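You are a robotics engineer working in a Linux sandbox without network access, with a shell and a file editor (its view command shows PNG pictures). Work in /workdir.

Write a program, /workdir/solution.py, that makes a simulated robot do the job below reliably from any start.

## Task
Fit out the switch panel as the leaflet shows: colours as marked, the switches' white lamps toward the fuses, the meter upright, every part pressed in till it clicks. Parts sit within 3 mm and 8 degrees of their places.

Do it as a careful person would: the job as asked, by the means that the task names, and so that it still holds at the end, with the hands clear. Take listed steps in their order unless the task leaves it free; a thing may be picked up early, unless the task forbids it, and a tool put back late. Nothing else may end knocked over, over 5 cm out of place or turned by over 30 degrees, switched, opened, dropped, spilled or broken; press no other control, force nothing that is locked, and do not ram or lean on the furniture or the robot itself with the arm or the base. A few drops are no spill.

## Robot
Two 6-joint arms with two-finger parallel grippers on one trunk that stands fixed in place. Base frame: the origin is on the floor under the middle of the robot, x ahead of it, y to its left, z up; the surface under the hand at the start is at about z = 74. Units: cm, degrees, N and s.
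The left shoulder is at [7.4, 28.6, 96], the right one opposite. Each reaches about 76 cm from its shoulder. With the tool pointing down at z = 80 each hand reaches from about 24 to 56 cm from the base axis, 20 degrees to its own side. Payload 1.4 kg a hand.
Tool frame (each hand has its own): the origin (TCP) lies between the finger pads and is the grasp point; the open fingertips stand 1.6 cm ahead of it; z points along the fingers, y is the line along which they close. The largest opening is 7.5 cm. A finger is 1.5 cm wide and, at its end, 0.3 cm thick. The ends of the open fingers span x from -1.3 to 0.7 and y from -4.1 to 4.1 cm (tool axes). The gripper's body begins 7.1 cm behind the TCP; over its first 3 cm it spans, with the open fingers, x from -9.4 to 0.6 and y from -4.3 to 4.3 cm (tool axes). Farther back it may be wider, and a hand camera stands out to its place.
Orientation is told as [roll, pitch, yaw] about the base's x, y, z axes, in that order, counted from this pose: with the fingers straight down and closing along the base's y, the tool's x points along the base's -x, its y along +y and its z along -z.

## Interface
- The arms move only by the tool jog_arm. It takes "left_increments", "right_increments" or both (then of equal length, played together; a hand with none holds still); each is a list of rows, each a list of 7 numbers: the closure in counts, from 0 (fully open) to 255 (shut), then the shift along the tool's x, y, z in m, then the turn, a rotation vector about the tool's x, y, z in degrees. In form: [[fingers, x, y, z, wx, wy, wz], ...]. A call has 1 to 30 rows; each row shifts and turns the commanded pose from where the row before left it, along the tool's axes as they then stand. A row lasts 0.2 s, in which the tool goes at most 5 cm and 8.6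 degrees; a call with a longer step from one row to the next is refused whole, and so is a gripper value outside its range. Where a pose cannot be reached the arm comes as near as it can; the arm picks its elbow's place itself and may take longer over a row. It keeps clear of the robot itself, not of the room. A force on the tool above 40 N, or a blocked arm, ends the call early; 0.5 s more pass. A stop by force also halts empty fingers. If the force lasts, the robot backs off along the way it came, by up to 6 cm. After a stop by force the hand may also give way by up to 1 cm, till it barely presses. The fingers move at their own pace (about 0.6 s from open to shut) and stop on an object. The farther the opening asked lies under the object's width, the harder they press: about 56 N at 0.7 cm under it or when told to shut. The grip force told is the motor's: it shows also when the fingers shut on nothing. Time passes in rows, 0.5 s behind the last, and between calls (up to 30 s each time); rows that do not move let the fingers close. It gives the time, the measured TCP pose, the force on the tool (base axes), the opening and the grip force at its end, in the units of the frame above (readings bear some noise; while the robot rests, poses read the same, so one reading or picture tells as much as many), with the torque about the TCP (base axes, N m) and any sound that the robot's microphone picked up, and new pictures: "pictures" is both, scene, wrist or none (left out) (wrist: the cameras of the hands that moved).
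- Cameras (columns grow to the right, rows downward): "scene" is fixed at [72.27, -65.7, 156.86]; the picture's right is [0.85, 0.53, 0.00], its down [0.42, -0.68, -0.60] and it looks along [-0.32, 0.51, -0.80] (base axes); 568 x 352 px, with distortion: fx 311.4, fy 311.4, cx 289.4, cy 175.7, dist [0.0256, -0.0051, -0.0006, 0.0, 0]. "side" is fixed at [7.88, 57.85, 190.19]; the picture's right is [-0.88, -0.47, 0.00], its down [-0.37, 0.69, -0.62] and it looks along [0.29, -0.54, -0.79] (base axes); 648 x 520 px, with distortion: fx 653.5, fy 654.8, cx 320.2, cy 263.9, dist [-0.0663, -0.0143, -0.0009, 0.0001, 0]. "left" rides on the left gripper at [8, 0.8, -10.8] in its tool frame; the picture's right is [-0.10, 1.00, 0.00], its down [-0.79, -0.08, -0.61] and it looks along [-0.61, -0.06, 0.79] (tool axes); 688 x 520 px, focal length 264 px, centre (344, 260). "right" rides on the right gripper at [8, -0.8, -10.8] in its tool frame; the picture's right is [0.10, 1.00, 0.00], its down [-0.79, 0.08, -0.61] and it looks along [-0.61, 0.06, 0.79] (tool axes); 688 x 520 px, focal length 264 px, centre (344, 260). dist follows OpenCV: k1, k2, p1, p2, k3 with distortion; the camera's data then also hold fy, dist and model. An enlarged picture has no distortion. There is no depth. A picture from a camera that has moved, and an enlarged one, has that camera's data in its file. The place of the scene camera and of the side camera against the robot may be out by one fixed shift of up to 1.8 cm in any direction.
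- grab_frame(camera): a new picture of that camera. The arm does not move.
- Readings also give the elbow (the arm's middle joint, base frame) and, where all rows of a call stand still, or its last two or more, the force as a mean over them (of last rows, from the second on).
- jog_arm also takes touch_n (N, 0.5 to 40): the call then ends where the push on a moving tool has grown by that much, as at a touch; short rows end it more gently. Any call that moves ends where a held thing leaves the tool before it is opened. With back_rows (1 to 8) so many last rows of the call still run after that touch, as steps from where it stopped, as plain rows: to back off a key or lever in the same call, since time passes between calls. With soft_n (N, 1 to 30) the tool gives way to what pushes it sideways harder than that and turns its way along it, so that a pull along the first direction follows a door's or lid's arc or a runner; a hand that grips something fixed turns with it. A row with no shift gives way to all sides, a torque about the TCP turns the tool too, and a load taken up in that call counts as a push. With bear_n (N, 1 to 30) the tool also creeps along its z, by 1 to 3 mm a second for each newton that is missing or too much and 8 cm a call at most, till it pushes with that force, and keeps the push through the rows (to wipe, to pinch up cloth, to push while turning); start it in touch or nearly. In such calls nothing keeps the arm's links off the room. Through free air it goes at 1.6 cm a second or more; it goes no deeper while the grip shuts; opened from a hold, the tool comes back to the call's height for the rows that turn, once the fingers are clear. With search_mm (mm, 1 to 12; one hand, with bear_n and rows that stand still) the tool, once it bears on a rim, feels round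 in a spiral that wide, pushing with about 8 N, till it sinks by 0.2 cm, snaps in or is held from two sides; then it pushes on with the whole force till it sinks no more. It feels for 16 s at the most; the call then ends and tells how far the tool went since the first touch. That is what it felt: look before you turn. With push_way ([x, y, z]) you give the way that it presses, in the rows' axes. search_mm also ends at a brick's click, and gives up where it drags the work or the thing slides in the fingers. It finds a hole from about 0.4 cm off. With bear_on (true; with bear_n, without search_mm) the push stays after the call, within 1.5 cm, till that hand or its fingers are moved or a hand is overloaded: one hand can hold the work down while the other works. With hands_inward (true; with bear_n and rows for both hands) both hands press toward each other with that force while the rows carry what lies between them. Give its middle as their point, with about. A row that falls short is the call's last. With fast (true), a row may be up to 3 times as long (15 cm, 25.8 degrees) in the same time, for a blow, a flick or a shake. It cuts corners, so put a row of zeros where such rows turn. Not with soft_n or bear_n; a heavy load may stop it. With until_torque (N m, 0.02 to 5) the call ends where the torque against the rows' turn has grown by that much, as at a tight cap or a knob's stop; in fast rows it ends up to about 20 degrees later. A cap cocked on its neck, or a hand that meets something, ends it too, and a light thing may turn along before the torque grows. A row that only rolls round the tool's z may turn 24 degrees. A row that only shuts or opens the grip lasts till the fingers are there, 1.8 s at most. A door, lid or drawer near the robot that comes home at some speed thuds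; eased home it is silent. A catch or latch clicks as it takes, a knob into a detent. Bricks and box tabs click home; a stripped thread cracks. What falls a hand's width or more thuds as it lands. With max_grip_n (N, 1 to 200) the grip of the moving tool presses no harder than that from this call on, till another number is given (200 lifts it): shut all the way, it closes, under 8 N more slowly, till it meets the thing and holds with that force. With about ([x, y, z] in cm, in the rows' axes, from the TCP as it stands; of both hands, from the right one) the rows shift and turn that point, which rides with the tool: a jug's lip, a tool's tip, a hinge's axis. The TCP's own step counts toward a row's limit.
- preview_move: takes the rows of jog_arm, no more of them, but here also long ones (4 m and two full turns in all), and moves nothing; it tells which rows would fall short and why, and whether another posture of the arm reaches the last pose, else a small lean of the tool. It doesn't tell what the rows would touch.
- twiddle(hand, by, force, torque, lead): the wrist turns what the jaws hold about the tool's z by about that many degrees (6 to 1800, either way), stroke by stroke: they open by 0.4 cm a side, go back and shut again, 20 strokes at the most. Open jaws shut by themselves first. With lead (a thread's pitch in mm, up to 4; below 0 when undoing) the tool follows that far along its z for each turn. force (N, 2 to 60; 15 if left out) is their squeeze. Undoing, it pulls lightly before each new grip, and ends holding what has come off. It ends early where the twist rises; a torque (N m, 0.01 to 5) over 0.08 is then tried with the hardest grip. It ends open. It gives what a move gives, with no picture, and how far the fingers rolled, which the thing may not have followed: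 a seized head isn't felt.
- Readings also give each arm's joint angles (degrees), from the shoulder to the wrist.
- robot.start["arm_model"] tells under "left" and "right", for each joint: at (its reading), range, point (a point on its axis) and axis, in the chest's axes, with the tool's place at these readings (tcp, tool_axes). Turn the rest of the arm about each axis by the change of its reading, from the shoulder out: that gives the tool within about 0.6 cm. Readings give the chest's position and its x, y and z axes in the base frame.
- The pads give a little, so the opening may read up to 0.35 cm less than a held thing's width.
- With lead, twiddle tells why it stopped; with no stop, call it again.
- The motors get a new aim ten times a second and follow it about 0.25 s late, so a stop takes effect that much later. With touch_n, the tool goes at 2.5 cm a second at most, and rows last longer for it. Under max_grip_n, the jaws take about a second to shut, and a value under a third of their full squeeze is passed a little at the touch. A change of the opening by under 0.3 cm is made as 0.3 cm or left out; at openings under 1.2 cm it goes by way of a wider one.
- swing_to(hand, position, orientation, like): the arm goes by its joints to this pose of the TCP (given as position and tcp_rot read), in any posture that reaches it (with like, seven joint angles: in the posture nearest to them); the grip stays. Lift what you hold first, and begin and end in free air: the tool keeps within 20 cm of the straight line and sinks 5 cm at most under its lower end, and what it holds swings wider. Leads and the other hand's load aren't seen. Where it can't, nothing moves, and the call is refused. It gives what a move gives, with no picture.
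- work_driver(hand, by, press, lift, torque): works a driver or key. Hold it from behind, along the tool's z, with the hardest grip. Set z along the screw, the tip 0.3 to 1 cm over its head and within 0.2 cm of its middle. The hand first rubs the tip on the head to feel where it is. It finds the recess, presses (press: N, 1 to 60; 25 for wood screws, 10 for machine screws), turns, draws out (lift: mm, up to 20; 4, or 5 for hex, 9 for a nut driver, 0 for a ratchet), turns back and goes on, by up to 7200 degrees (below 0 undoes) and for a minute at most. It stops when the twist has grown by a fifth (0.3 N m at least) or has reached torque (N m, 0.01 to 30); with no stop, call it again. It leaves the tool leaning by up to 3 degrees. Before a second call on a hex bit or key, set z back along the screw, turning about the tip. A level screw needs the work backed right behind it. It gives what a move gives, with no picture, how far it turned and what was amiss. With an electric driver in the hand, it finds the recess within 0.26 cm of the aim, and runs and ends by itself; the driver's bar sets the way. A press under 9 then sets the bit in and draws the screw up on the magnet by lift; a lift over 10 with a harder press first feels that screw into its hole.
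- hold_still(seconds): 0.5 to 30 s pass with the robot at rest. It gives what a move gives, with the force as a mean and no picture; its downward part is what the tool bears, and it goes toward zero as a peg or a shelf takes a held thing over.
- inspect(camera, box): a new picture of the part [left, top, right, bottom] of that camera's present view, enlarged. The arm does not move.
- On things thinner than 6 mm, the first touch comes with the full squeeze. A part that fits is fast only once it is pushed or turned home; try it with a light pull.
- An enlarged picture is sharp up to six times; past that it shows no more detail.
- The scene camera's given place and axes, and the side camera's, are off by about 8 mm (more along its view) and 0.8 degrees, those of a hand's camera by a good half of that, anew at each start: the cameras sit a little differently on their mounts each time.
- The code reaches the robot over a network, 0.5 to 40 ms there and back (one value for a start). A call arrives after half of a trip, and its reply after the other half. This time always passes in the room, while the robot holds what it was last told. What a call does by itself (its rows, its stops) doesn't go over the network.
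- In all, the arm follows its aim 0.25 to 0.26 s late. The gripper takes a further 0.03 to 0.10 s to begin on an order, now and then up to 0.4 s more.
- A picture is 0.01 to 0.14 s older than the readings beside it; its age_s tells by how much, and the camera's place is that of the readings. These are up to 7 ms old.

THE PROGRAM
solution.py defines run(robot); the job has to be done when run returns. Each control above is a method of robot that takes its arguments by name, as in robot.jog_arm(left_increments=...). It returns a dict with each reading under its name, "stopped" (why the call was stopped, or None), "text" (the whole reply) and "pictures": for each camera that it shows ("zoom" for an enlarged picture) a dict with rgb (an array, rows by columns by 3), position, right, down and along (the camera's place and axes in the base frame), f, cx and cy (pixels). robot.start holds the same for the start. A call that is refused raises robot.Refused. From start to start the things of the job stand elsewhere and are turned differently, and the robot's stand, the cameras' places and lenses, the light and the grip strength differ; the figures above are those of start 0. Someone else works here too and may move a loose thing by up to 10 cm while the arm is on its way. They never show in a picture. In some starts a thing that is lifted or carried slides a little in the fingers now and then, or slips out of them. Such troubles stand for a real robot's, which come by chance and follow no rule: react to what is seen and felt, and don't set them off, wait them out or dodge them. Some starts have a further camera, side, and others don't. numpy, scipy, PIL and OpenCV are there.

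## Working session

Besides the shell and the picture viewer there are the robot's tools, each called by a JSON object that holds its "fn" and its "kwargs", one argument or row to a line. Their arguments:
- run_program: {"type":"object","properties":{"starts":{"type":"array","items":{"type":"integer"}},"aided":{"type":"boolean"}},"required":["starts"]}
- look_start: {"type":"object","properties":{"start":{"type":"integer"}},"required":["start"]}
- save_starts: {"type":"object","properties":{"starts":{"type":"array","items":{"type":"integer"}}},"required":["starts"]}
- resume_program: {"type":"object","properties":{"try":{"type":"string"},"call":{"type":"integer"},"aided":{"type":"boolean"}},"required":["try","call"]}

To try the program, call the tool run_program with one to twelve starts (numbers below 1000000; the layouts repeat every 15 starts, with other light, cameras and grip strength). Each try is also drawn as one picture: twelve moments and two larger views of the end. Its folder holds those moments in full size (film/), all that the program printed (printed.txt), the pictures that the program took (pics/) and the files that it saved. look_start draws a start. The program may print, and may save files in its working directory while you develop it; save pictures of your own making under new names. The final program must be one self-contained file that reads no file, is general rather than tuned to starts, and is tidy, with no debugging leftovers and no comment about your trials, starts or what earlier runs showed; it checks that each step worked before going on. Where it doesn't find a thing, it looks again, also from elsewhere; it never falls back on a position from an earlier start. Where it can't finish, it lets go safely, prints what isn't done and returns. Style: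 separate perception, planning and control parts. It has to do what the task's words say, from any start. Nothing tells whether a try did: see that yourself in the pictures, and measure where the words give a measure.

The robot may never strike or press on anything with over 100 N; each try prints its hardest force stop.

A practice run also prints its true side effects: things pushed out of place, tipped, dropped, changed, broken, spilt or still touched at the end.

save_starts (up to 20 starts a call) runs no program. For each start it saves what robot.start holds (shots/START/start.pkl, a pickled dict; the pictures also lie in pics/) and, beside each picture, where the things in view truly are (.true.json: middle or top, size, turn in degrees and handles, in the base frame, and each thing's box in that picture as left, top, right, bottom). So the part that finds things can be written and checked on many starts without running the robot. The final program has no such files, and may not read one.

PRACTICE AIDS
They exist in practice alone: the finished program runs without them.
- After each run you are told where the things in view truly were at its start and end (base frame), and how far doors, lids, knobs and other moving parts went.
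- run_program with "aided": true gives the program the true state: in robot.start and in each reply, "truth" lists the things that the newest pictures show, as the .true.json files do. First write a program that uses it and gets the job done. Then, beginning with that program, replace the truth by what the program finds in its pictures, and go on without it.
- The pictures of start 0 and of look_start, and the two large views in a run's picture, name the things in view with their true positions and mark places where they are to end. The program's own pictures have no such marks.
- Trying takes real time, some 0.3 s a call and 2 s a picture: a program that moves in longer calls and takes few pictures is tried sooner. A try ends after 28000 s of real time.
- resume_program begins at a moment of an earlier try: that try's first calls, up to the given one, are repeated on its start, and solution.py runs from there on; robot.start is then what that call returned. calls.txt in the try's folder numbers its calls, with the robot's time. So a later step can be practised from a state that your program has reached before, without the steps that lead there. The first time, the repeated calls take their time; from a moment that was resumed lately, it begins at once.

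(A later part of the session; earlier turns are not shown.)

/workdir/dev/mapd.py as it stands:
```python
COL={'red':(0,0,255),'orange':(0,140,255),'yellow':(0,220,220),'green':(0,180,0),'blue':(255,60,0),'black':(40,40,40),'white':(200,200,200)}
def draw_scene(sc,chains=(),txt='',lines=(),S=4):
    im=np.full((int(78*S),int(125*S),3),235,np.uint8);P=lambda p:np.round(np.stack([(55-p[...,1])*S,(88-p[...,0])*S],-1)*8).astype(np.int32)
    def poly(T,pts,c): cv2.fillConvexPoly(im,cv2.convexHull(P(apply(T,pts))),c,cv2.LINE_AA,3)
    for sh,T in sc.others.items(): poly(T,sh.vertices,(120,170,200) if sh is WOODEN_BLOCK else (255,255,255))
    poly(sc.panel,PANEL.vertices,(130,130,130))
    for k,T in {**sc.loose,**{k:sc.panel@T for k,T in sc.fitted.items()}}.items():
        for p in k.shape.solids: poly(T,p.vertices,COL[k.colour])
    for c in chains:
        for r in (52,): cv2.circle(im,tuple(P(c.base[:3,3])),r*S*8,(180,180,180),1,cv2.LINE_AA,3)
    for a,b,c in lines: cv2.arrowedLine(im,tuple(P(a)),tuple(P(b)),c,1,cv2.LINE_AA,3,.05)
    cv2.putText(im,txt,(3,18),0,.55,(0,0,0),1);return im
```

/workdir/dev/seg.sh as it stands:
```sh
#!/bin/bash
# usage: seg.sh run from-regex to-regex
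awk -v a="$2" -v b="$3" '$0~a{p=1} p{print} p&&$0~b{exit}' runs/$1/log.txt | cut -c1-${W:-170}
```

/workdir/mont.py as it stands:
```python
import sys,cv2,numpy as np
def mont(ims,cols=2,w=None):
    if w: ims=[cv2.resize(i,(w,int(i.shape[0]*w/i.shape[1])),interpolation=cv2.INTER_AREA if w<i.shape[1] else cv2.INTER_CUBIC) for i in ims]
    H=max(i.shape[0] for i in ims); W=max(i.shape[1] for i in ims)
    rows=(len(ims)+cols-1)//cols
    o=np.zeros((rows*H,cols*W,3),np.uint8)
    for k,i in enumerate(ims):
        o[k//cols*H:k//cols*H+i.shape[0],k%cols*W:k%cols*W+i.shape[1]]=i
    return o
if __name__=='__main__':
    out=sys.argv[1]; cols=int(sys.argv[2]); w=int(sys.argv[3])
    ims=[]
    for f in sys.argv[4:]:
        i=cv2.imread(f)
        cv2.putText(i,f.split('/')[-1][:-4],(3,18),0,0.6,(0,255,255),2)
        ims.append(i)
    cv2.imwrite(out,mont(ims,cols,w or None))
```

View /workdir/v/m.png

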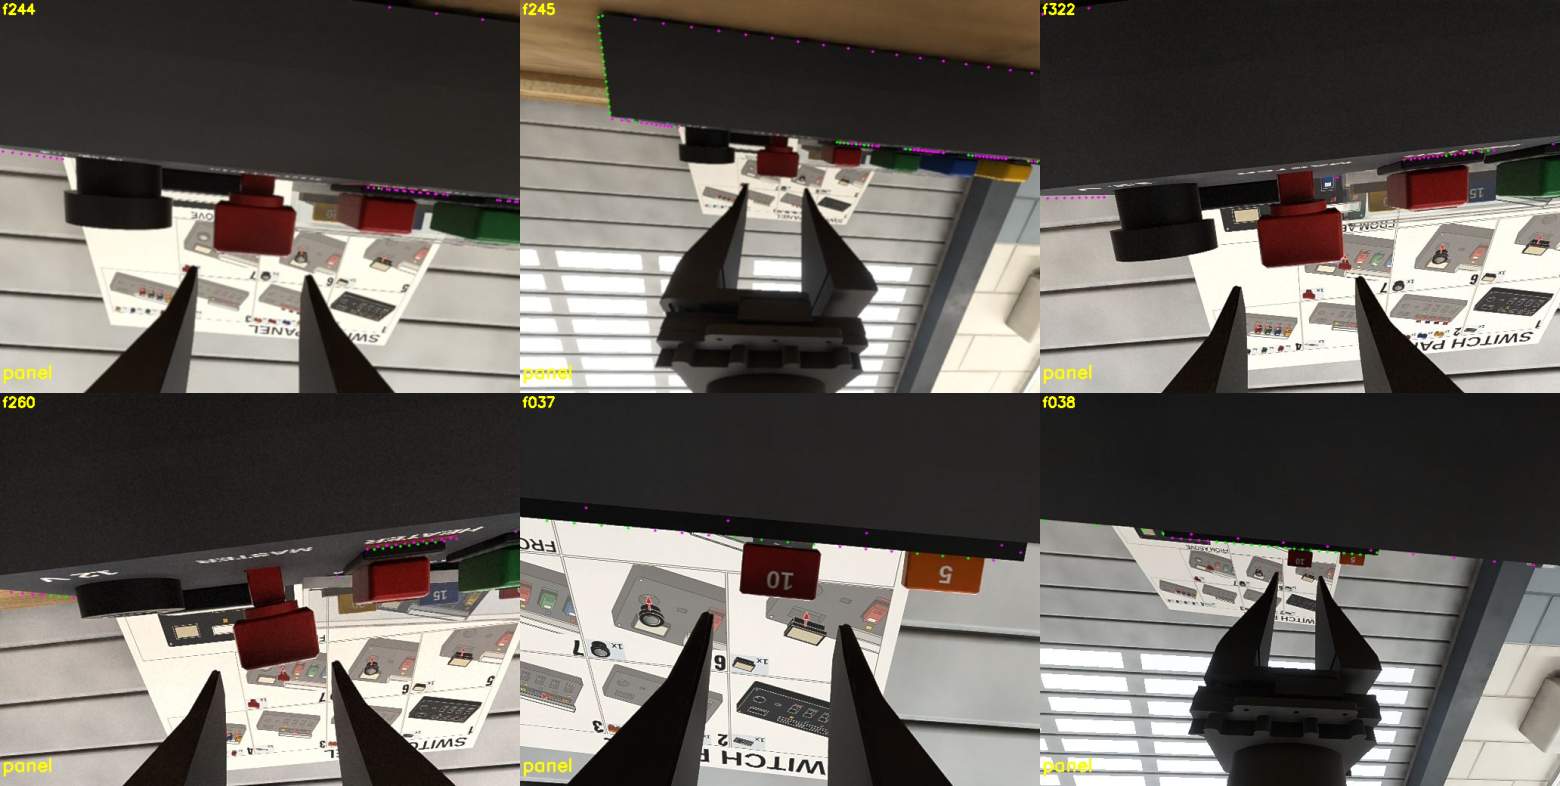

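```bash
cd /workdir && dev/seg.sh 027_start16 "STEP advance fuse cover" "RESULT fuse cover" | head -70
```

```text
[1107s c462 r1768 p102] STEP advance fuse cover
   f96 track fuse cover su0.43 sh0.98 in1.0 [-0.05  0.26 -0.42  0.16 -0.25  0.1 ] 
[1112s c464 r1778 p105] carry fuse cover fit c3.6 right w2.06 lean36>36 at[63.71  5.48] to[53.2  -5.58] tip[8.34 0.   0.76]
   f97 track fuse cover su0.28 sh0.92 in1.0 [-0.62  0.09  0.23  0.07 -0.11 -0.02] 
   reach miss [0.29 0.21 0.24]
   f98 track fuse cover su-0.17 sh0.82 in1.0 [-0.11  0.08 -0.05  0.03 -0.02  0.02] UNSURE
Setback: the fuse cover is not where it was
[1139s c473 r1810 p108] seek_panel 
   f99 panel [ 0.06 -0.03 -0.02 -0.01 -0.08 -0.01]
[1144s c475 r1816 p108] STEP advance fuse cover
   f100 track fuse cover su0.53 sh0.94 in1.0 [ 1.06 -0.61  0.1   0.06  0.09 -0.07] 
[1150s c477 r1826 p112] carry fuse cover fit c4.2 right w2.06 lean36>36 at[63.66  5.56] to[53.2  -5.58] tip[8.34 0.   0.76]
   f101 track fuse cover su0.24 sh0.91 in1.0 [-0.78  0.08  0.2   0.09 -0.16 -0.04] 
   f102 track fuse cover su-0.07 sh0.79 in1.0 [-0.38  0.06 -0.05  0.04  0.06 -0.01] UNSURE
Setback: the fuse cover is not where it was
[1176s c486 r1853 p114] seek_panel 
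   f103 panel [ 0.05 -0.08 -0.06  0.08 -0.06  0.  ]
[1181s c488 r1858 p114] STEP advance fuse cover
   f104 track fuse cover su0.65 sh0.93 in1.0 [ 0.98 -0.49 -0.12 -0.12 -0.04 -0.03] 
[1187s c490 r1868 p118] carry fuse cover fit c4.9 right w2.06 lean36>36 at[63.67  5.41] to[53.2  -5.58] tip[8.34 0.   0.76]
   f105 track fuse cover su0.17 sh0.91 in1.0 [-0.55  0.08  0.12  0.05 -0.08 -0.05] 
   f106 track fuse cover su-0.06 sh0.77 in1.0 [-0.33  0.09 -0.02  0.06  0.06  0.01] UNSURE
Setback: the fuse cover is not where it was
[1214s c499 r1899 p121] seek_panel 
   f107 panel [ 0.02 -0.01 -0.04  0.03 -0.08 -0.02]
[1218s c501 r1905 p121] STEP advance fuse cover
   f108 track fuse cover su0.42 sh0.96 in1.0 [-0.06  0.11  0.07  0.25 -0.29  0.16] 
[1225s c503 r1916 p126] carry fuse cover fetch c5.5 right w2.13 lean21>21 at[64.02  5.55] to[ 29.86 -39.99] tip[-5.94  0.02  1.24]
   f109 track fuse cover su0.46 sh0.84 in0.9 [ 0.01  0.04  0.1  -0.04  0.1   0.06] 
   reach miss [0.33 0.1  0.77]
   f110 track fuse cover su0.34 sh0.78 in0.9 [-0.    0.1   1.39 -0.01 -0.   -0.11] 
   reach miss [-0.21 -0.03 -0.35]
   f111 track fuse cover su0.26 sh0.82 in0.9 [-0.05  0.05 -0.21 -0.01 -0.15 -0.01] 
   f112 held_ fuse cover su0.39 sh0.73 in0.7 [-0.37 -1.83  0.11  0.07 -0.01  0.19] 
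   -> picked open2.09 vs plan [ -5.67   1.9  -24.1    0.15  -0.13  -0.27]
[1266s c519 r1968 p131] put_down 
   f113 held_ fuse cover su0.31 sh0.68 in0.7 [-0.07 -0.94 -0.02 -0.04 -0.    0.05] 
[1289s c527 r2012 p132] STEP advance fuse cover
   f114 track fuse cover su0.45 sh0.94 in1.0 [-1.16 -0.23  0.08  0.34 -0.06  0.01] 
[1294s c529 r2022 p136] carry fuse cover fit c0.0 right w2.06 lean30>30 at[ 30.12 -39.98] to[53.2  -5.58] tip[7.15 0.   1.83]
   f115 track fuse cover su0.62 sh1.00 in0.9 [ 0.16 -0.08 -0.11  0.02 -0.05  0.01] 
   f116 track fuse cover su0.61 sh0.99 in0.8 [ 0.75 -0.18 -0.23  0.11  0.03 -0.04] 
   f117 track fuse cover su0.64 sh0.99 in0.8 [ 0.27 -0.19  0.02  0.01 -0.02  0.02] 
   f118 held_ fuse cover su0.47 sh0.91 in0.8 [ 0.41 -0.63  0.08 -0.    0.01 -0.06] 
   -> picked open2.09 vs plan [-0.32 -0.53 -0.27  0.03  0.   -0.01]
[1328s c543 r2063 p140] insert 
   f119 held_ fuse cover su0.73 sh1.00 in0.8 [ 0.03  0.49  0.   -0.01 -0.    0.03] 
   f120 panel [-0.02 -0.    0.12 -0.03 -0.11 -0.1 ]
   reach miss [-0.24 -0.03 -0.36]
   -> enter [ 1. -1.] depth1.03 rel[-0.5  -0.55 -0.36  0.56 -0.08 -1.11] lean29
[1363s c556 r2147 p141] STEP push_home fuse cover
   f121 panel [-0.07  0.01 -0.09  0.08 -0.05 -0.08]
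   f122 plugg fuse cover su0.48 sh0.89 in0.9 [-0.33  2.66 -0.63  0.32  0.02  0.54] 
   f123 panel [-0.1  -0.03 -0.11 -0.04  0.12 -0.07]
   TEXT ['stopped in row 5 (right hand): the arm was blocked (hand on something outside); the commanded pose is now the measured one']
   TEXT ['stopped in row 4 (right hand): the arm was blocked (hand on something outside); the commanded pose is now the measured one']
   TEXT ['stopped in row 4 (right hand): the arm was blocked (hand on something outside); the commanded pose is now the measured one']
   press right lean15 str26 top80.65 travel0.54 clicks0 3:80.78 9:80.73 17:80.58 26:80.32 3:80.77 3:80.77
[1421s c584 r2241 p142] STEP push_home fuse cover
   f124 panel [-0.04 -0.03  0.04  0.06 -0.   -0.06]
   f125 plugg fuse cover su0.42 sh0.91 in0.9 [-0.2   2.34 -0.94  0.39 -0.08  0.57] 
   f126 panel [-0.13 -0.05  0.12 -0.11 -0.04 -0.06]
   TEXT ['stopped in row 4 (right hand): the arm was blocked (hand on something outside); the commanded pose is now the measured one']
   TEXT ['stopped in row 4 (right hand): the arm was blocked (hand on something outside); the commanded pose is now the measured one']
   press right lean15 str26 top80.68 travel0.57 clicks0 3:80.79 9:80.70 17:80.63 26:80.34 26:80.30 3:80.77
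[1464s c608 r2314 p144] STEP push_home fuse cover
   f127 panel [ 0.04 -0.03  0.01 -0.02  0.03 -0.03]
   f128 plugg fuse cover su0.41 sh0.86 in0.9 [-0.44  1.87 -1.25  0.35  0.01  0.56] 
   f129 panel [-0.14 -0.02 -0.19  0.12  0.01 -0.08]
   reach miss [0.07 0.06 0.23]
```

```bash
cd /workdir && grep -h "cover" runs/027_start{17,18,20,21,22,23,24,25,26,27}/log.txt | grep "plugg\|carry" | cut -c1-150; grep -h -B12 "RESULT fuse cover" runs/027_start{17,18,20,21,22,23,24,25,26,27}/log.txt | grep "enter\|press "| cut -c1-150
```

```text
[944s c370 r1561 p133] carry fuse cover fetch c4.5 right w2.13 lean38>38 at[62.91  0.17] to[29.  7.] tip[-2.1  -0.07  1.7 ]
[992s c389 r1632 p141] carry fuse cover fit c0.0 right w2.06 lean18>18 at[29.04  6.85] to[ 52.12 -11.11] tip[0.   0.   1.62]
   f86 plugg fuse cover su0.31 sh0.97 in0.4 [ 0.43  0.22 -0.05 -0.01  0.    0.17] 
[1458s c590 r2246 p176] carry fuse cover fit c1.9 left w2.06 lean48>48 at[62.2  4.4] to[53.13 -5.92] tip[-2.38  0.    1.83]
[1505s c605 r2296 p182] carry fuse cover fit c3.0 left w2.06 lean48>48 at[62.39  4.3 ] to[53.13 -5.92] tip[-2.38  0.    1.83]
[1546s c619 r2345 p187] carry fuse cover fit c4.2 left w2.06 lean48>48 at[62.38  4.32] to[53.13 -5.92] tip[-2.38  0.    1.83]
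[1584s c632 r2396 p195] carry fuse cover fetch c4.2 left w2.13 lean34>34 at[62.4   4.32] to[28.61 30.02] tip[ 0.78 -0.1   1.26]
[1646s c657 r2493 p207] carry fuse cover turn c0.9 left w2.06 lean6>6 at[28.67 30.46] to[ 28. -14.] tip[0.   0.   0.55]
[1696s c676 r2574 p214] carry fuse cover fit c0.0 right w2.06 lean24>24 at[ 28.  -13.9] to[53.13 -5.92] tip[2.38 0.   1.62]
   f158 plugg fuse cover su0.40 sh0.99 in0.3 [-0.23  0.01 -0.    0.03 -0.    0.2 ] 
[1028s c401 r1625 p128] carry fuse cover turn c3.0 left w2.06 lean48>48 at[59.57 43.75] to[28. 14.] tip[3.57 0.   0.98]
[1084s c419 r1699 p140] carry fuse cover fit c2.2 left w2.06 lean18>18 at[58.44 42.81] to[51.42 14.28] tip[0.   0.   1.62]
[1118s c429 r1738 p145] carry fuse cover fit c3.9 left w2.06 lean24>24 at[58.55 42.79] to[51.42 14.28] tip[3.57 0.   1.83]
[1149s c440 r1778 p150] carry fuse cover turn c4.1 left w2.06 lean36>36 at[58.36 42.72] to[28.1  14.17] tip[3.57 0.   0.76]
[1213s c464 r1873 p160] carry fuse cover fit c0.0 left w2.06 lean12>12 at[28.06 14.17] to[51.42 14.28] tip[0.   0.   1.62]
   f105 plugg fuse cover su0.33 sh0.98 in0.4 [-0.01 -0.06 -0.05 -0.01  0.02  0.22] 
[1011s c402 r1535 p99] carry fuse cover turn c2.3 right w2.06 lean48>48 at[61.02 -1.05] to[28. -4.] tip[0.   0.   0.98]
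[1068s c425 r1629 p111] carry fuse cover fit c0.0 right w2.06 lean12>12 at[27.93 -4.04] to[51.32 -9.88] tip[0.   0.   1.62]
[1034s c412 r1631 p130] carry fuse cover fetch c2.7 left w2.13 lean12>12 at[60.4  29.47] to[28. -1.] tip[0.42 0.02 1.54]
[1089s c431 r1711 p138] carry fuse cover fit c0.0 right w2.06 lean30>30 at[28.   -1.15] to[52.46 -0.87] tip[2.38 0.   1.62]
   f94 plugg fuse cover su0.26 sh0.86 in0.3 [-0.37 -0.02 -0.06  0.07 -0.01  0.22] 
[1055s c450 r1699 p108] carry fuse cover fetch c3.2 left w2.13 lean27>27 at[62.07 12.32] to[28. -8.] tip[0.39 0.03 1.59]
[1122s c473 r1789 p115] carry fuse cover fit c0.0 right w2.06 lean18>18 at[27.92 -7.99] to[ 52.43 -10.55] tip[0.   0.   1.62]
[983s c407 r1621 p117] carry fuse cover turn c1.3 left w2.06 lean30>30 at[59.38  5.3 ] to[28. -9.] tip[0.   0.   0.76]
[1043s c429 r1710 p125] carry fuse cover fit c0.0 right w2.06 lean18>18 at[28.   -9.03] to[ 53.05 -10.94] tip[0.   0.   1.62]
   f88 plugg fuse cover su0.24 sh0.99 in0.4 [-0.39  0.32  0.03  0.01 -0.04  0.17] 
[1026s c423 r1588 p103] carry fuse cover turn c1.5 left w2.06 lean36>36 at[65.26 15.46] to[ 27.26 -26.98] tip[0.   0.   0.76]
[1093s c447 r1686 p112] carry fuse cover fit c0.0 right w2.06 lean24>24 at[ 27.19 -26.94] to[ 52.39 -10.41] tip[0.   0.   1.62]
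   f94 plugg fuse cover su-0.11 sh0.91 in0.3 [-0.54  0.02  0.27  0.08 -0.02  0.22] UNSURE
   f97 plugg fuse cover su0.03 sh0.98 in0.4 [-0.17 -0.    0.15  0.07 -0.04  0.22] UNSURE
   f100 plugg fuse cover su-0.06 sh0.97 in0.5 [-0.01  0.28  0.05  0.06 -0.01  0.19] UNSURE
   f103 plugg fuse cover su0.06 sh1.00 in0.5 [-0.27 -0.01  0.18  0.01 -0.03  0.24] UNSURE
[1225s c488 r1899 p153] carry fuse cover fit c0.3 right w2.06 lean25>24 at[ 52.44 -10.4 ] to[ 52.43 -10.43] tip[0.   0.   1.62]
   f115 plugg fuse cover su-0.03 sh0.91 in0.3 [-0.1   0.03  0.25  0.05  0.01  0.21] UNSURE
   f118 plugg fuse cover su0.16 sh0.96 in0.4 [ 0.42  0.38  0.4  -0.01  0.04  0.15] 
[962s c383 r1516 p98] carry fuse cover fit c1.1 left w2.06 lean36>36 at[63.83  9.09] to[51.78 -5.78] tip[-2.38  0.    1.62]
   f81 plugg fuse cover su0.33 sh0.97 in0.3 [-0.13 -0.19 -0.15  0.    0.02  0.15] 
[1125s c444 r1663 p109] carry fuse cover fit c0.0 left w2.06 lean30>30 at[57.01 23.57] to[52.04  3.81] tip[-2.38  0.    1.62]
   f85 plugg fuse cover su0.46 sh0.97 in0.3 [-0.13 -0.29 -0.13  0.    0.01  0.17] 
   -> enter [1. 1.] depth0.80 rel[ 0.3  -0.82  0.06  0.13 -0.02 -0.83] lean17
   press right lean15 str26 top80.25 travel0.17 clicks1 3:80.44 9:80.37 17:80.32
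   -> enter [1. 1.] depth0.83 rel[ 0.62 -0.88 -0.15  0.39  0.04 -0.88] lean23
   press right lean18 str25 top80.32 travel0.20 clicks1 3:80.44 8:80.41 17:80.38
   -> enter [-1.  1.] depth0.76 rel[ 0.4   0.33  0.07 -0.04  0.04 -0.79] lean11
   press left lean7 str27 top80.30 travel0.22 clicks1 3:80.31 9:80.24
   -> enter [1. 1.] depth0.88 rel[ 0.15 -0.12  0.09  0.07 -0.04 -0.91] lean12
   -> enter [1. 1.] depth0.91 rel[ 0.36 -0.89 -0.01  0.28 -0.   -0.96] lean29
   press right lean21 str24 top80.36 travel0.22 clicks1 3:80.47 8:80.43
   -> enter [1. 1.] depth1.04 rel[ 0.21 -0.5   0.33  0.14 -0.03 -1.08] lean17
   -> enter [-1.  1.] depth0.96 rel[ 0.12 -0.64 -0.    0.07  0.03 -0.99] lean17
   press right lean15 str26 top80.25 travel0.17 clicks1 3:80.36 9:80.37 17:80.31
   -> enter [-1.  1.] depth0.84 rel[ 0.01 -0.56  0.06  0.24  0.06 -0.88] lean25
   press right lean15 str26 top80.23 travel0.15 clicks1 3:80.38 9:80.40
   -> enter [-1.  1.] depth0.87 rel[ 0.86  0.8   0.07 -0.29  0.04 -0.93] lean35
   press right lean18 str25 top80.22 travel0.15 clicks1 3:80.44 8:80.40
   -> enter [-1.  1.] depth0.90 rel[ 0.57  0.48 -0.02 -0.24  0.01 -0.95] lean29
   press left lean20 str24 top80.27 travel0.17 clicks1 3:80.46 8:80.48
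```

```bash
cd /workdir && R=runs/027_start16; python3 mont.py v/m.png 3 560 $R/f098.jpg $R/f119.jpg $R/f120.jpg $R/f122.jpg $R/f125.jpg runs/027_start25/f097.jpg;  dev/seg.sh 027_start19 "STEP advance fuse cover" "RESULT fuse cover" | grep -v "   f[0-9]* panel\|seek_panel" | cut -c1-150 | head -90
```

```text
[1541s c626 r2348 p184] STEP advance fuse cover
   f130 track fuse cover su0.37 sh0.90 in0.9 [ 0.09 -0.01  0.18 -0.07  0.    0.02] 
[1549s c629 r2362 p188] carry fuse cover fetch c7.1 left w2.13 lean28>28 at[71.08 15.72] to[27.07 35.35] tip[ 6.69 -0.19  0.97]
   f131 track fuse cover su0.54 sh0.85 in0.9 [-0.34 -0.03  0.11  0.08 -1.04 -0.02] 
Setback: a pose is out of reach
[1573s c637 r2387 p190] STEP advance fuse cover
   f133 track fuse cover su0.46 sh0.88 in1.0 [-0.08 -0.02  0.2   0.18 -0.08  0.08] 
[1578s c639 r2396 p194] carry fuse cover fetch c7.4 left w2.13 lean41>41 at[71.13 15.92] to[ 28. -12.] tip[ 5.68 -0.23  1.68]
   f134 track fuse cover su0.34 sh0.88 in0.8 [ 0.01 -0.    0.01  0.12 -0.18  0.02] 
   reach miss [ 0.88 -0.26  1.8 ]
   f135 track fuse cover su0.45 sh0.91 in0.8 [ 0.32 -0.03  3.39 -0.42 -0.56 -0.06] 
   f136 track fuse cover su0.05 sh0.89 in0.7 [ 0.3  -0.06  0.21  0.13  0.03 -0.11] 
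   f137 held_ fuse cover su0.22 sh0.21 in0.9 [2.51 1.53 0.89 0.08 0.06 0.04] UNSURE
   -> picked open2.16 vs plan [-29.     0.18 -12.43   0.08  -0.52   0.12]
[1619s c655 r2450 p199] put_down 
   f138 held_ fuse cover su0.03 sh0.28 in0.8 [-2.    0.86  2.1  -0.08 -0.15 -0.14] UNSURE
[1641s c663 r2483 p200] STEP advance fuse cover
   f139 track fuse cover su0.62 sh0.95 in1.0 [ 0.09  0.25 -4.09 -0.25  0.67 -0.05] 
[1641s c664 r2489 p205] carry fuse cover fetch c2.6 right w2.13 lean8>8 at[ 27.53 -12.18] to[ 28.93 -41.35] tip[-0.31  0.07  1.39]
   f140 track fuse cover su0.66 sh0.95 in1.0 [0.42 0.42 0.09 0.   0.01 0.15] 
   f141 track fuse cover su0.61 sh0.91 in1.0 [0.74 0.55 0.05 0.   0.05 0.05] 
   f142 held_ fuse cover su0.35 sh0.67 in0.9 [-1.76 -0.53  0.37 -0.02 -0.05 -0.22] UNSURE
   -> picked open2.12 vs plan [-7.45 -0.2   4.41  0.02 -0.14 -0.11]
[1676s c676 r2532 p209] put_down 
   f143 held_ fuse cover su0.52 sh0.88 in0.9 [-1.8   1.09  0.7  -0.06 -0.08 -0.03] 
[1694s c683 r2559 p209] STEP advance fuse cover
   f144 track fuse cover su0.57 sh0.94 in1.0 [ 0.51  0.26 -0.07  0.04  0.02  0.15] 
[1694s c684 r2565 p215] carry fuse cover fetch c2.4 right w2.13 lean5>5 at[ 29.03 -41.27] to[ 28.93 -41.35] tip[0.62 0.02 0.52]
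   f145 track fuse cover su-0.23 sh0.20 in0.5 [-0.19  0.04  1.96 -4.86  3.95 -0.04] UNSURE
Setback: the fuse cover is not where it was
[1724s c693 r2597 p216] STEP advance fuse cover
   f147 track fuse cover su0.23 sh0.25 in0.3 [ 0.04  0.    1.37 -2.84  6.16  0.01] UNSURE
   f148 recognise none ['fuse cover'] [ 29.03 -41.27  75.19]
[1730s c696 r2609 p220] seek 1 (array([ 29.03, -41.27,  75.19]),)
   f149 recog fuse cover su0.51 sh0.95 in1.0 [  0.01   0.     1.    23.94 -39.5   74.1 ] 
   -> missing []
[1740s c699 r2628 p230] carry fuse cover fetch c3.3 right w2.13 lean34>34 at[ 23.94 -39.51] to[ 28.93 -41.35] tip[-1.04  0.22  1.18]
   f150 track fuse cover su0.44 sh0.91 in0.8 [-0.45  0.13 -0.16 -0.19 -0.16  0.13] 
   f151 track fuse cover su0.46 sh0.93 in0.7 [-0.31  0.06  0.09  0.09 -0.04  0.05] 
   f152 held_ fuse cover su0.08 sh0.84 in0.6 [-0.55  0.07  0.04 -0.02  0.01 -0.12] 
   -> picked open2.10 vs plan [-3.47  0.12  4.74 -0.03  0.14  0.03]
[1773s c710 r2668 p233] put_down 
   f153 held_ fuse cover su0.39 sh0.90 in0.6 [-0.03 -0.01  0.   -0.   -0.   -0.01] 
[1788s c717 r2693 p233] STEP advance fuse cover
   f154 track fuse cover su0.63 sh0.90 in1.0 [-0.24  0.16 -0.1   0.11 -0.34  0.21] 
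[1792s c719 r2708 p239] carry fuse cover fetch c3.3 right w2.13 lean34>34 at[ 29.42 -41.29] to[ 28.93 -41.35] tip[-1.03  0.21  1.18]
   f155 track fuse cover su0.42 sh0.90 in0.8 [-0.12  0.1  -0.11 -0.06 -0.    0.1 ] 
   f156 track fuse cover su0.47 sh0.93 in0.7 [-0.39  0.02 -0.17 -0.04 -0.04  0.09] 
   f157 held_ fuse cover su0.17 sh0.84 in0.6 [-0.7   0.06  0.01 -0.02 -0.   -0.09] 
   -> picked open2.10 vs plan [-3.27  0.04  4.69  0.08  0.13 -0.01]
[1818s c729 r2740 p241] put_down 
   f158 held_ fuse cover su0.29 sh0.88 in0.6 [-0.   -0.09  0.02  0.01 -0.    0.02] 
[1832s c736 r2763 p242] STEP advance fuse cover
   f159 track fuse cover su0.54 sh0.91 in1.0 [ 0.37  0.15 -0.07  0.05  0.03  0.2 ] 
[1836s c738 r2777 p247] carry fuse cover fetch c3.3 right w2.13 lean34>34 at[ 29.09 -41.26] to[ 28.93 -41.35] tip[-1.03  0.21  1.18]
   f160 track fuse cover su0.40 sh0.90 in0.8 [-0.04  0.11 -0.16 -0.14  0.    0.11] 
   f161 track fuse cover su0.43 sh0.93 in0.7 [-0.29 -0.03  0.01  0.03 -0.03  0.09] 
   f162 track fuse cover su0.49 sh0.93 in0.7 [-0.31  0.04  0.14  0.07 -0.    0.  ] 
   f163 held_ fuse cover su0.15 sh0.83 in0.6 [-0.52  0.26 -0.21 -0.03  0.01 -0.1 ] 
   -> picked open2.10 vs plan [-3.53  0.23  4.78 -0.08  0.13 -0.02]
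[1872s c752 r2819 p251] put_down 
   f164 held_ fuse cover su0.27 sh0.85 in0.6 [ 0.06 -0.21 -0.05  0.01  0.    0.03] 
[1887s c759 r2845 p251] STEP advance fuse cover
   f165 track fuse cover su0.59 sh0.91 in1.0 [-0.59  0.1   0.29  0.1  -0.08  0.22] 
[1891s c761 r2861 p258] carry fuse cover fetch c3.0 right w2.13 lean28>28 at[ 29.18 -41.31] to[ 28.93 -41.35] tip[0.55 0.02 1.11]
   f166 track fuse cover su0.60 sh0.95 in1.0 [-0.03  0.48 -0.13 -0.09  0.07  0.14] 
   f167 track fuse cover su0.67 sh0.95 in1.0 [-0.34  0.4   0.01  0.01 -0.05 -0.01] 
   f168 track fuse cover su0.67 sh0.94 in1.0 [-0.09  0.43 -0.09 -0.01  0.04 -0.01] 
   f169 held_ fuse cover su0.56 sh0.80 in0.9 [-0.19  0.6  -0.16 -0.03 -0.02  0.12] 
   -> picked open2.10 vs plan [ 5.92 -0.74 -6.11 -0.09  0.16 -0.13]
[1935s c776 r2915 p264] put_down 
   f170 held_ fuse cover su0.62 sh0.91 in0.9 [-0.32 -0.11  0.03  0.04 -0.01  0.03] 
[1951s c783 r2940 p264] STEP advance fuse cover
   f171 track fuse cover su0.65 sh0.94 in1.0 [-0.21  0.49  0.04 -0.06 -0.01  0.13] 
[1951s c784 r2951 p270] carry fuse cover fetch c3.0 right w2.13 lean28>28 at[ 29.18 -41.48] to[ 28.93 -41.35] tip[0.55 0.02 1.11]
   f172 track fuse cover su0.61 sh0.95 in1.0 [-0.05  0.45 -0.14 -0.02  0.    0.12] 
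   f173 track fuse cover su0.67 sh0.95 in1.0 [-0.22  0.44 -0.07 -0.04  0.01  0.01] 
   f174 held_ fuse cover su0.55 sh0.84 in0.9 [8.19 0.16 2.6  0.04 0.16 0.01] 
   -> picked open2.10 vs plan [ 6.04 -0.16 -5.82 -0.01  0.16  0.05]
[1980s c795 r2985 p273] put_down 
[1991s c799 r3000 p273] STEP advance fuse cover
   f175 track fuse cover su0.65 sh0.95 in1.0 [-0.34  0.5   0.5   0.08 -0.08  0.14] 
[1991s c800 r3007 p280] carry fuse cover fetch c3.0 right w2.13 lean28>28 at[ 29.05 -41.24] to[ 28.93 -41.35] tip[0.54 0.02 1.11]
   f176 track fuse cover su0.64 sh0.95 in1.0 [-0.07  0.46 -0.23 -0.08  0.07  0.11] 
   f177 track fuse cover su0.69 sh0.95 in1.0 [ 0.08  0.39 -0.04 -0.02  0.    0.02] 
   f178 held_ fuse cover su0.55 sh0.78 in0.9 [ 8.42  0.45  1.86 -0.03  0.16  0.1 ] 
   -> picked open2.10 vs plan [ 6.89 -0.48 -5.31  0.01  0.18 -0.03]
[2021s c811 r3043 p284] put_down 
   f179 held_ fuse cover su0.61 sh0.94 in0.9 [-0.04 -0.01  0.05 -0.   -0.01  0.  ] 
[2036s c818 r3069 p285] STEP advance fuse cover
```

View /workdir/v/m.png

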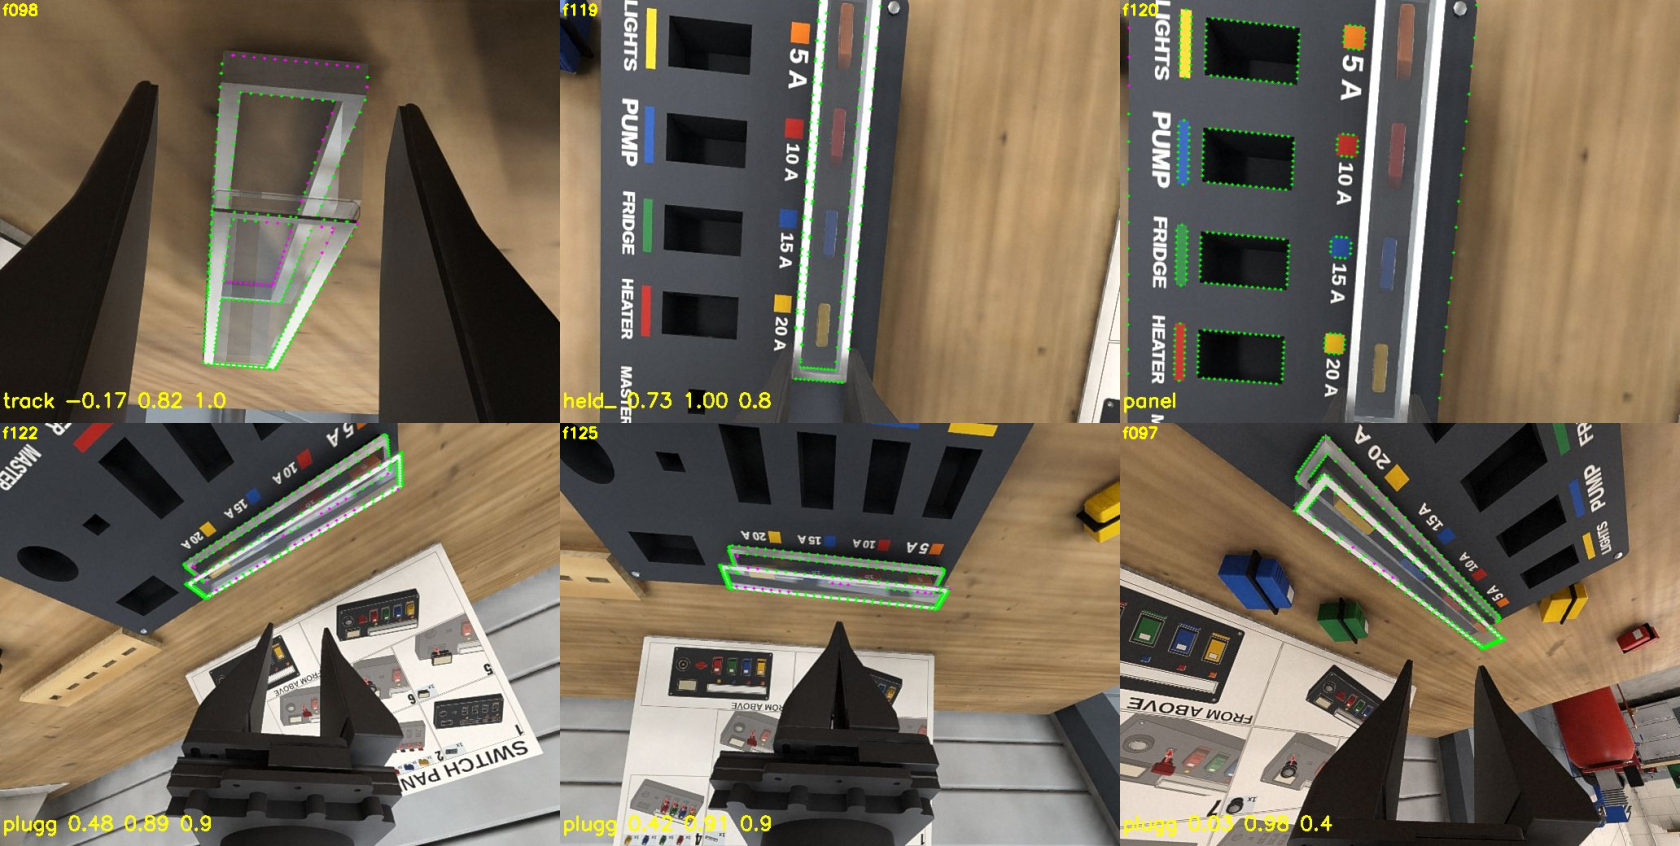

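```bash
cd /workdir && cat dev/u1.py dev/t5.py; cat src/g1_routes.py | sed -n 1,150p
```

```text
from dv import *
exec(open('truth.py').read())
st=pickle.load(open('../runs/026_start5/states.pkl','rb'));k=max(c for c in st if c<=65);st=st[k]
s0=pickle.load(open('/workdir/shots/5/start.pkl','rb'));ch=[Chain(s0,h) for h in HANDS]
for c in ch: c.set_errors(st['arms'][c.hand]['errors'])
sc=Scene();nm=lambda d:{{k.name:k for k in PARTS}[k]:v for k,v in d.items()}
sc.panel,sc.loose,sc.fitted,sc.surveyed=st['panel'],nm(st['loose']),nm(st['fitted']),True;sc.others=dict(zip((LEAFLET,WOODEN_BLOCK),st['others']))
kind=FUSES[0];t=next_transfer(ch,sc,kind);print(t.purpose,t.hand,tilt_of(t.goal@t.grasp));c=ch[1];b=sc.bodies(without=kind);m=sc.panel@kind.mouth
for T in [shift(1.5*EZ),HELD]+[Entry(kind,np.array(s),np.eye(4),.6).swept for s in itertools.product((1,-1),repeat=2)]:
    tool=m@T@t.grasp;q=c.joints_for(tool);h=carried(tool,hand_balls(t.opening));print(q,joint_margin(q),height_of(h),gap_to(b,h),Room(c,b,7.5).arm_gap(c.frames(q)))
from t3 import *
exec(open('mapd.py').read())
LEAF={0:(80.9,-11.7,-93),4:(86.8,7.6,-92),5:(80.4,9.7,-84)}
def scene_of(s):
    sc=true_scene(s,np.random.default_rng(s));x,y,a=LEAF.get(s,(sc.panel[0,3]+32.3,sc.panel[1,3],-90))
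    if s in LEAF or 'panel leaflet' not in things(s): sc.others[LEAFLET]=pose(rot((a+90)*EZ)@rot(90*EX),[x,y,TABLE])
    sc.others.setdefault(WOODEN_BLOCK,pose(rot(-90*EZ),[sc.panel[0,3]+9,sc.panel[1,3]-26.2,TABLE]))
    return sc
def describe(ch,sc,k,m):
    if m is None: return 'NONE'
    c=ch[HANDS.index(m.hand)];b=sc.bodies(without=k);tool=shift(m.point)@m.stance if isinstance(m,Touch) else m.start@m.grasp
    g=gap_to(b,carried(tool,hand_balls(m.opening)));bl=blind_costs(c,b,tool[None],apply(sc.loose[k],k.shape.centre)+.2*EZ)[0]
    x=f'{m.hand[0]}{tilt_of(tool):.0f}'+(f' way{m.way[:2].round()}' if isinstance(m,Touch) else f'>{tilt_of(m.goal@m.grasp):.0f}')
    return f"{getattr(m,'purpose','DRAG')} {x} c{m.cost:.1f}"+(f' g{g:.1f}' if g<.6 else '')+(' BLIND' if bl else '')+(f' m{joint_margin(c.joints_for(tool)):.0f}' if joint_margin(c.joints_for(tool))<6 else '')
def play(ch,sc,k,out,lines):
    for n in range(7):
        m=next_move(ch,sc,k,(),False);out.append(describe(ch,sc,k,m))
        if m is None: sc.loose.pop(k);return
        a=apply(sc.loose[k],k.shape.centre)
        if isinstance(m,Touch): sc.loose[k]=shift(m.way)@sc.loose[k];lines.append((a,a+m.way,(0,0,255)))
        elif m.purpose=='fit': sc.loose.pop(k);sc.fitted[k]=k.seat;return
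        else: sc.loose[k]=m.goal
    out.append('LOOP')
if __name__=='__main__':
  for s in map(int,sys.argv[1:]):
    st=pickle.load(open(f'/workdir/shots/{s}/start.pkl','rb'));ch=[Chain(st,h) for h in HANDS];sc=scene_of(s);print('==',s,sc.panel[:2,3])
    for k in PARTS:
        if k not in sc.loose: continue
        t=time.time();out=[];p=apply(sc.loose[k],k.shape.centre)[:2].round();play(ch,sc,k,out,[]);print(s,k.name,p,' | '.join(out),f't{time.time()-t:.0f}',flush=True)
# =============================================================================================
# Planning: room, routes and viewpoints
# =============================================================================================

FAR = 6.0       # gaps wider than this are all alike


def box_planes(low, high):
    return np.c_[np.r_[np.eye(3), -np.eye(3)], np.r_[-np.asarray(high, float), low]]


class Body:
    """A convex obstacle."""

    def __init__(self, T, planes, points):
        self.planes = moved_planes(T, planes)
        points = apply(T, points)
        self.low, self.high = points.min(axis=0), points.max(axis=0)

    @staticmethod
    def box(low, high, T=np.eye(4)):
        return Body(T, box_planes(low, high), corners(low, high))


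def gap_to(bodies, balls, far=FAR):
    """For each set of balls in a stack, its least distance from the bodies."""
    flat = balls.reshape(-1, 4)
    gaps = np.full(len(flat), far)
    if not len(flat):
        return np.zeros(balls.shape[:-2])
    low, high = (flat[:, :3] - flat[:, 3:]).T - far, (flat[:, :3] + flat[:, 3:]).T + far
    lowest, highest = low.min(axis=1), high.max(axis=1)
    for body in bodies:
        if np.all(lowest < body.high) and np.all(highest > body.low):
            near = np.nonzero(low[2] < body.high[2])[0]
            for axis in (0, 1):
                near = near[(low[axis, near] < body.high[axis]) & (high[axis, near] > body.low[axis])]
            distance = (body.planes[:, :3] @ flat[near, :3].T + body.planes[:, 3:]).max(axis=0)
            gaps[near] = np.minimum(gaps[near], distance - flat[near, 3])
    return gaps.reshape(balls.shape[:-1]).min(axis=-1)


def height_of(balls):
    """How far each set of balls stays above the table."""
    return (balls[..., 2] - balls[..., 3]).min(axis=-1) - TABLE


def stand_bodies(chain):
    """The robot's stand and the feet of its arms, with the room that the robot keeps to them."""
    x, y, z = chain.base[:3, 3]
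    middle = y - SIDE[chain.hand] * 30
    return ([Body.box([x - 20, middle - 42, 0], [x + 11, middle + 42, z - 4.5]),
             Body.box([x - 20, middle - 6, 0], [x - 2, middle + 6, 200])]
            + [Body.box([x - 7, foot - 7, 0], [x + 8, foot + 7, z + 6]) for foot in (middle - 30, middle + 30)])


class Room:
    """What one arm has to keep clear of, with what it holds."""

    def __init__(self, chain, bodies, opening, load=None):
        self.chain, self.bodies = chain, bodies
        self.stand = stand_bodies(chain)
        self.hand = hand_balls(opening)
        if load is not None:
            self.hand = np.r_[self.hand, np.c_[load, np.zeros(len(load))]]

    def arm_gap(self, frames):
        """The gap of the arm's links to things, and of the hand to the robot itself."""
        arm, hand = link_balls(frames), carried(frames[-1], HAND_BALLS)
        to_upper_arm = np.linalg.norm(hand[..., None, :3] - arm[..., None, :5, :3], axis=-1)
        to_upper_arm = (to_upper_arm - hand[..., 3:] - arm[..., None, :5, 3]).min(axis=(-1, -2))
        return np.min([gap_to(self.bodies, arm), height_of(arm), gap_to(self.stand, hand) + 1,
                       gap_to(self.stand, arm[..., -4:, :]) + 1, to_upper_arm + 1], axis=0)

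    def gap(self, q):
        frames = self.chain.frames(q)
        hand = carried(frames[-1], self.hand)
        return np.min([self.arm_gap(frames), gap_to(self.bodies, hand), height_of(hand)], axis=0)

    def leg_is_free(self, start, end, wanted, ends):
        """Whether a straight leg keeps the wanted gap; near the route's ends a smaller one does."""
        path = np.linspace(start, end, int(np.abs(end - start).max() / 2) + 3)
        tips = self.chain.tool(path)[:, :3, 3]
        needed = np.min([np.full(len(path), wanted)]
                        + [gap - 0.15 + 0.3 * np.linalg.norm(tips - tip, axis=1) for tip, gap in ends],
                        axis=0)
        return np.all(self.gap(path) >= needed)

    def raised(self, q, height):
        """Joints for the tool lifted by so much; drawn in as well where that is out of reach."""
        T = self.chain.tool(q)
        inward = unit((self.chain.base[:3, 3] - T[:3, 3]) * [1, 1, 0])
        for share in (0, 0.3, 0.7):
            lifted = self.chain.joints_for(shift(height * (EZ + share * inward)) @ T)
            if joint_margin(lifted) > 1:
                return lifted
        return np.clip(q - height * np.array([0, 1.0, 0.2, 0, 0, 0]), JOINT_LOW, JOINT_HIGH)

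    def route(self, start, goal, wanted=3.0):
        """Waypoints from one set of joint angles to another, or None."""
        ends = [(self.chain.tool(q)[:3, 3], self.gap(q)) for q in (start, goal)]
        known = {}

        def free(waypoints):
            legs = list(zip([start] + waypoints, waypoints))
            for a, b in legs:
                key = a.tobytes() + b.tobytes()
                if key not in known:
                    known[key] = self.leg_is_free(a, b, wanted, ends)
                if not known[key]:
                    return False
            return True

        def ways(q):
            return [[]] + [[self.raised(q, h) for h in heights] for heights in ([4], [4, 9], [4, 16])]

        def drawn_in(q):
            return np.array([q[0], -5, 85, 65, 0, q[5]])

        options = sorted(itertools.product(ways(start), ways(goal)), key=lambda o: len(o[0] + o[1]))
        for detour in ([], [drawn_in(goal)], [drawn_in(start)], [drawn_in(start), drawn_in(goal)]):
            for out, back in options:
                if free(out + detour + back[::-1] + [goal]):
                    return out + detour + back[::-1] + [goal]
        return self.route(start, goal, wanted / 2) if wanted > 1 else None


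def gazes(chain, target, distances, elevations, azimuths, lifts=(18, 28)):
    """Joint angles at which the camera has the target in the clear part of its picture.

    Elevation and azimuth tell from where it is seen; lift is its angle above the picture's middle.
    """
    distance, elevation, azimuth, lift, spin = np.array(list(itertools.product(
        distances, elevations, azimuths, lifts, range(0, 360, 20))), float).T
    cameras = (shift(target) @ turn(EZ, azimuth) @ turn(EY, -90 - elevation) @ turn(EZ, spin)
               @ shift(-distance[:, None] * EZ) @ turn(EX, -lift))
    q = chain.joints_for(cameras @ inv(chain.mount))
    return q[joint_margin(q) > 6]


def in_sight(chain, q, points, blinds, opening, framing):
    """For each set of joint angles, which of the points the hand's camera would show."""
    own = View(framing.rgb, framing.lens, chain.mount, WOOD, hand_blinds(np.eye(4), opening))
    tools = chain.tool(q)
    local = apply(inv(tools), points)
    seen = own.shows(local.reshape(-1, 3), border=20, grown=0.4).reshape(local.shape[:2])
    for row, eye in zip(seen, apply(tools, chain.mount[:3, 3])):
        for planes in blinds:
            row[row] = ray_entry(planes, eye, points[row]) > 1
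    return seen
```

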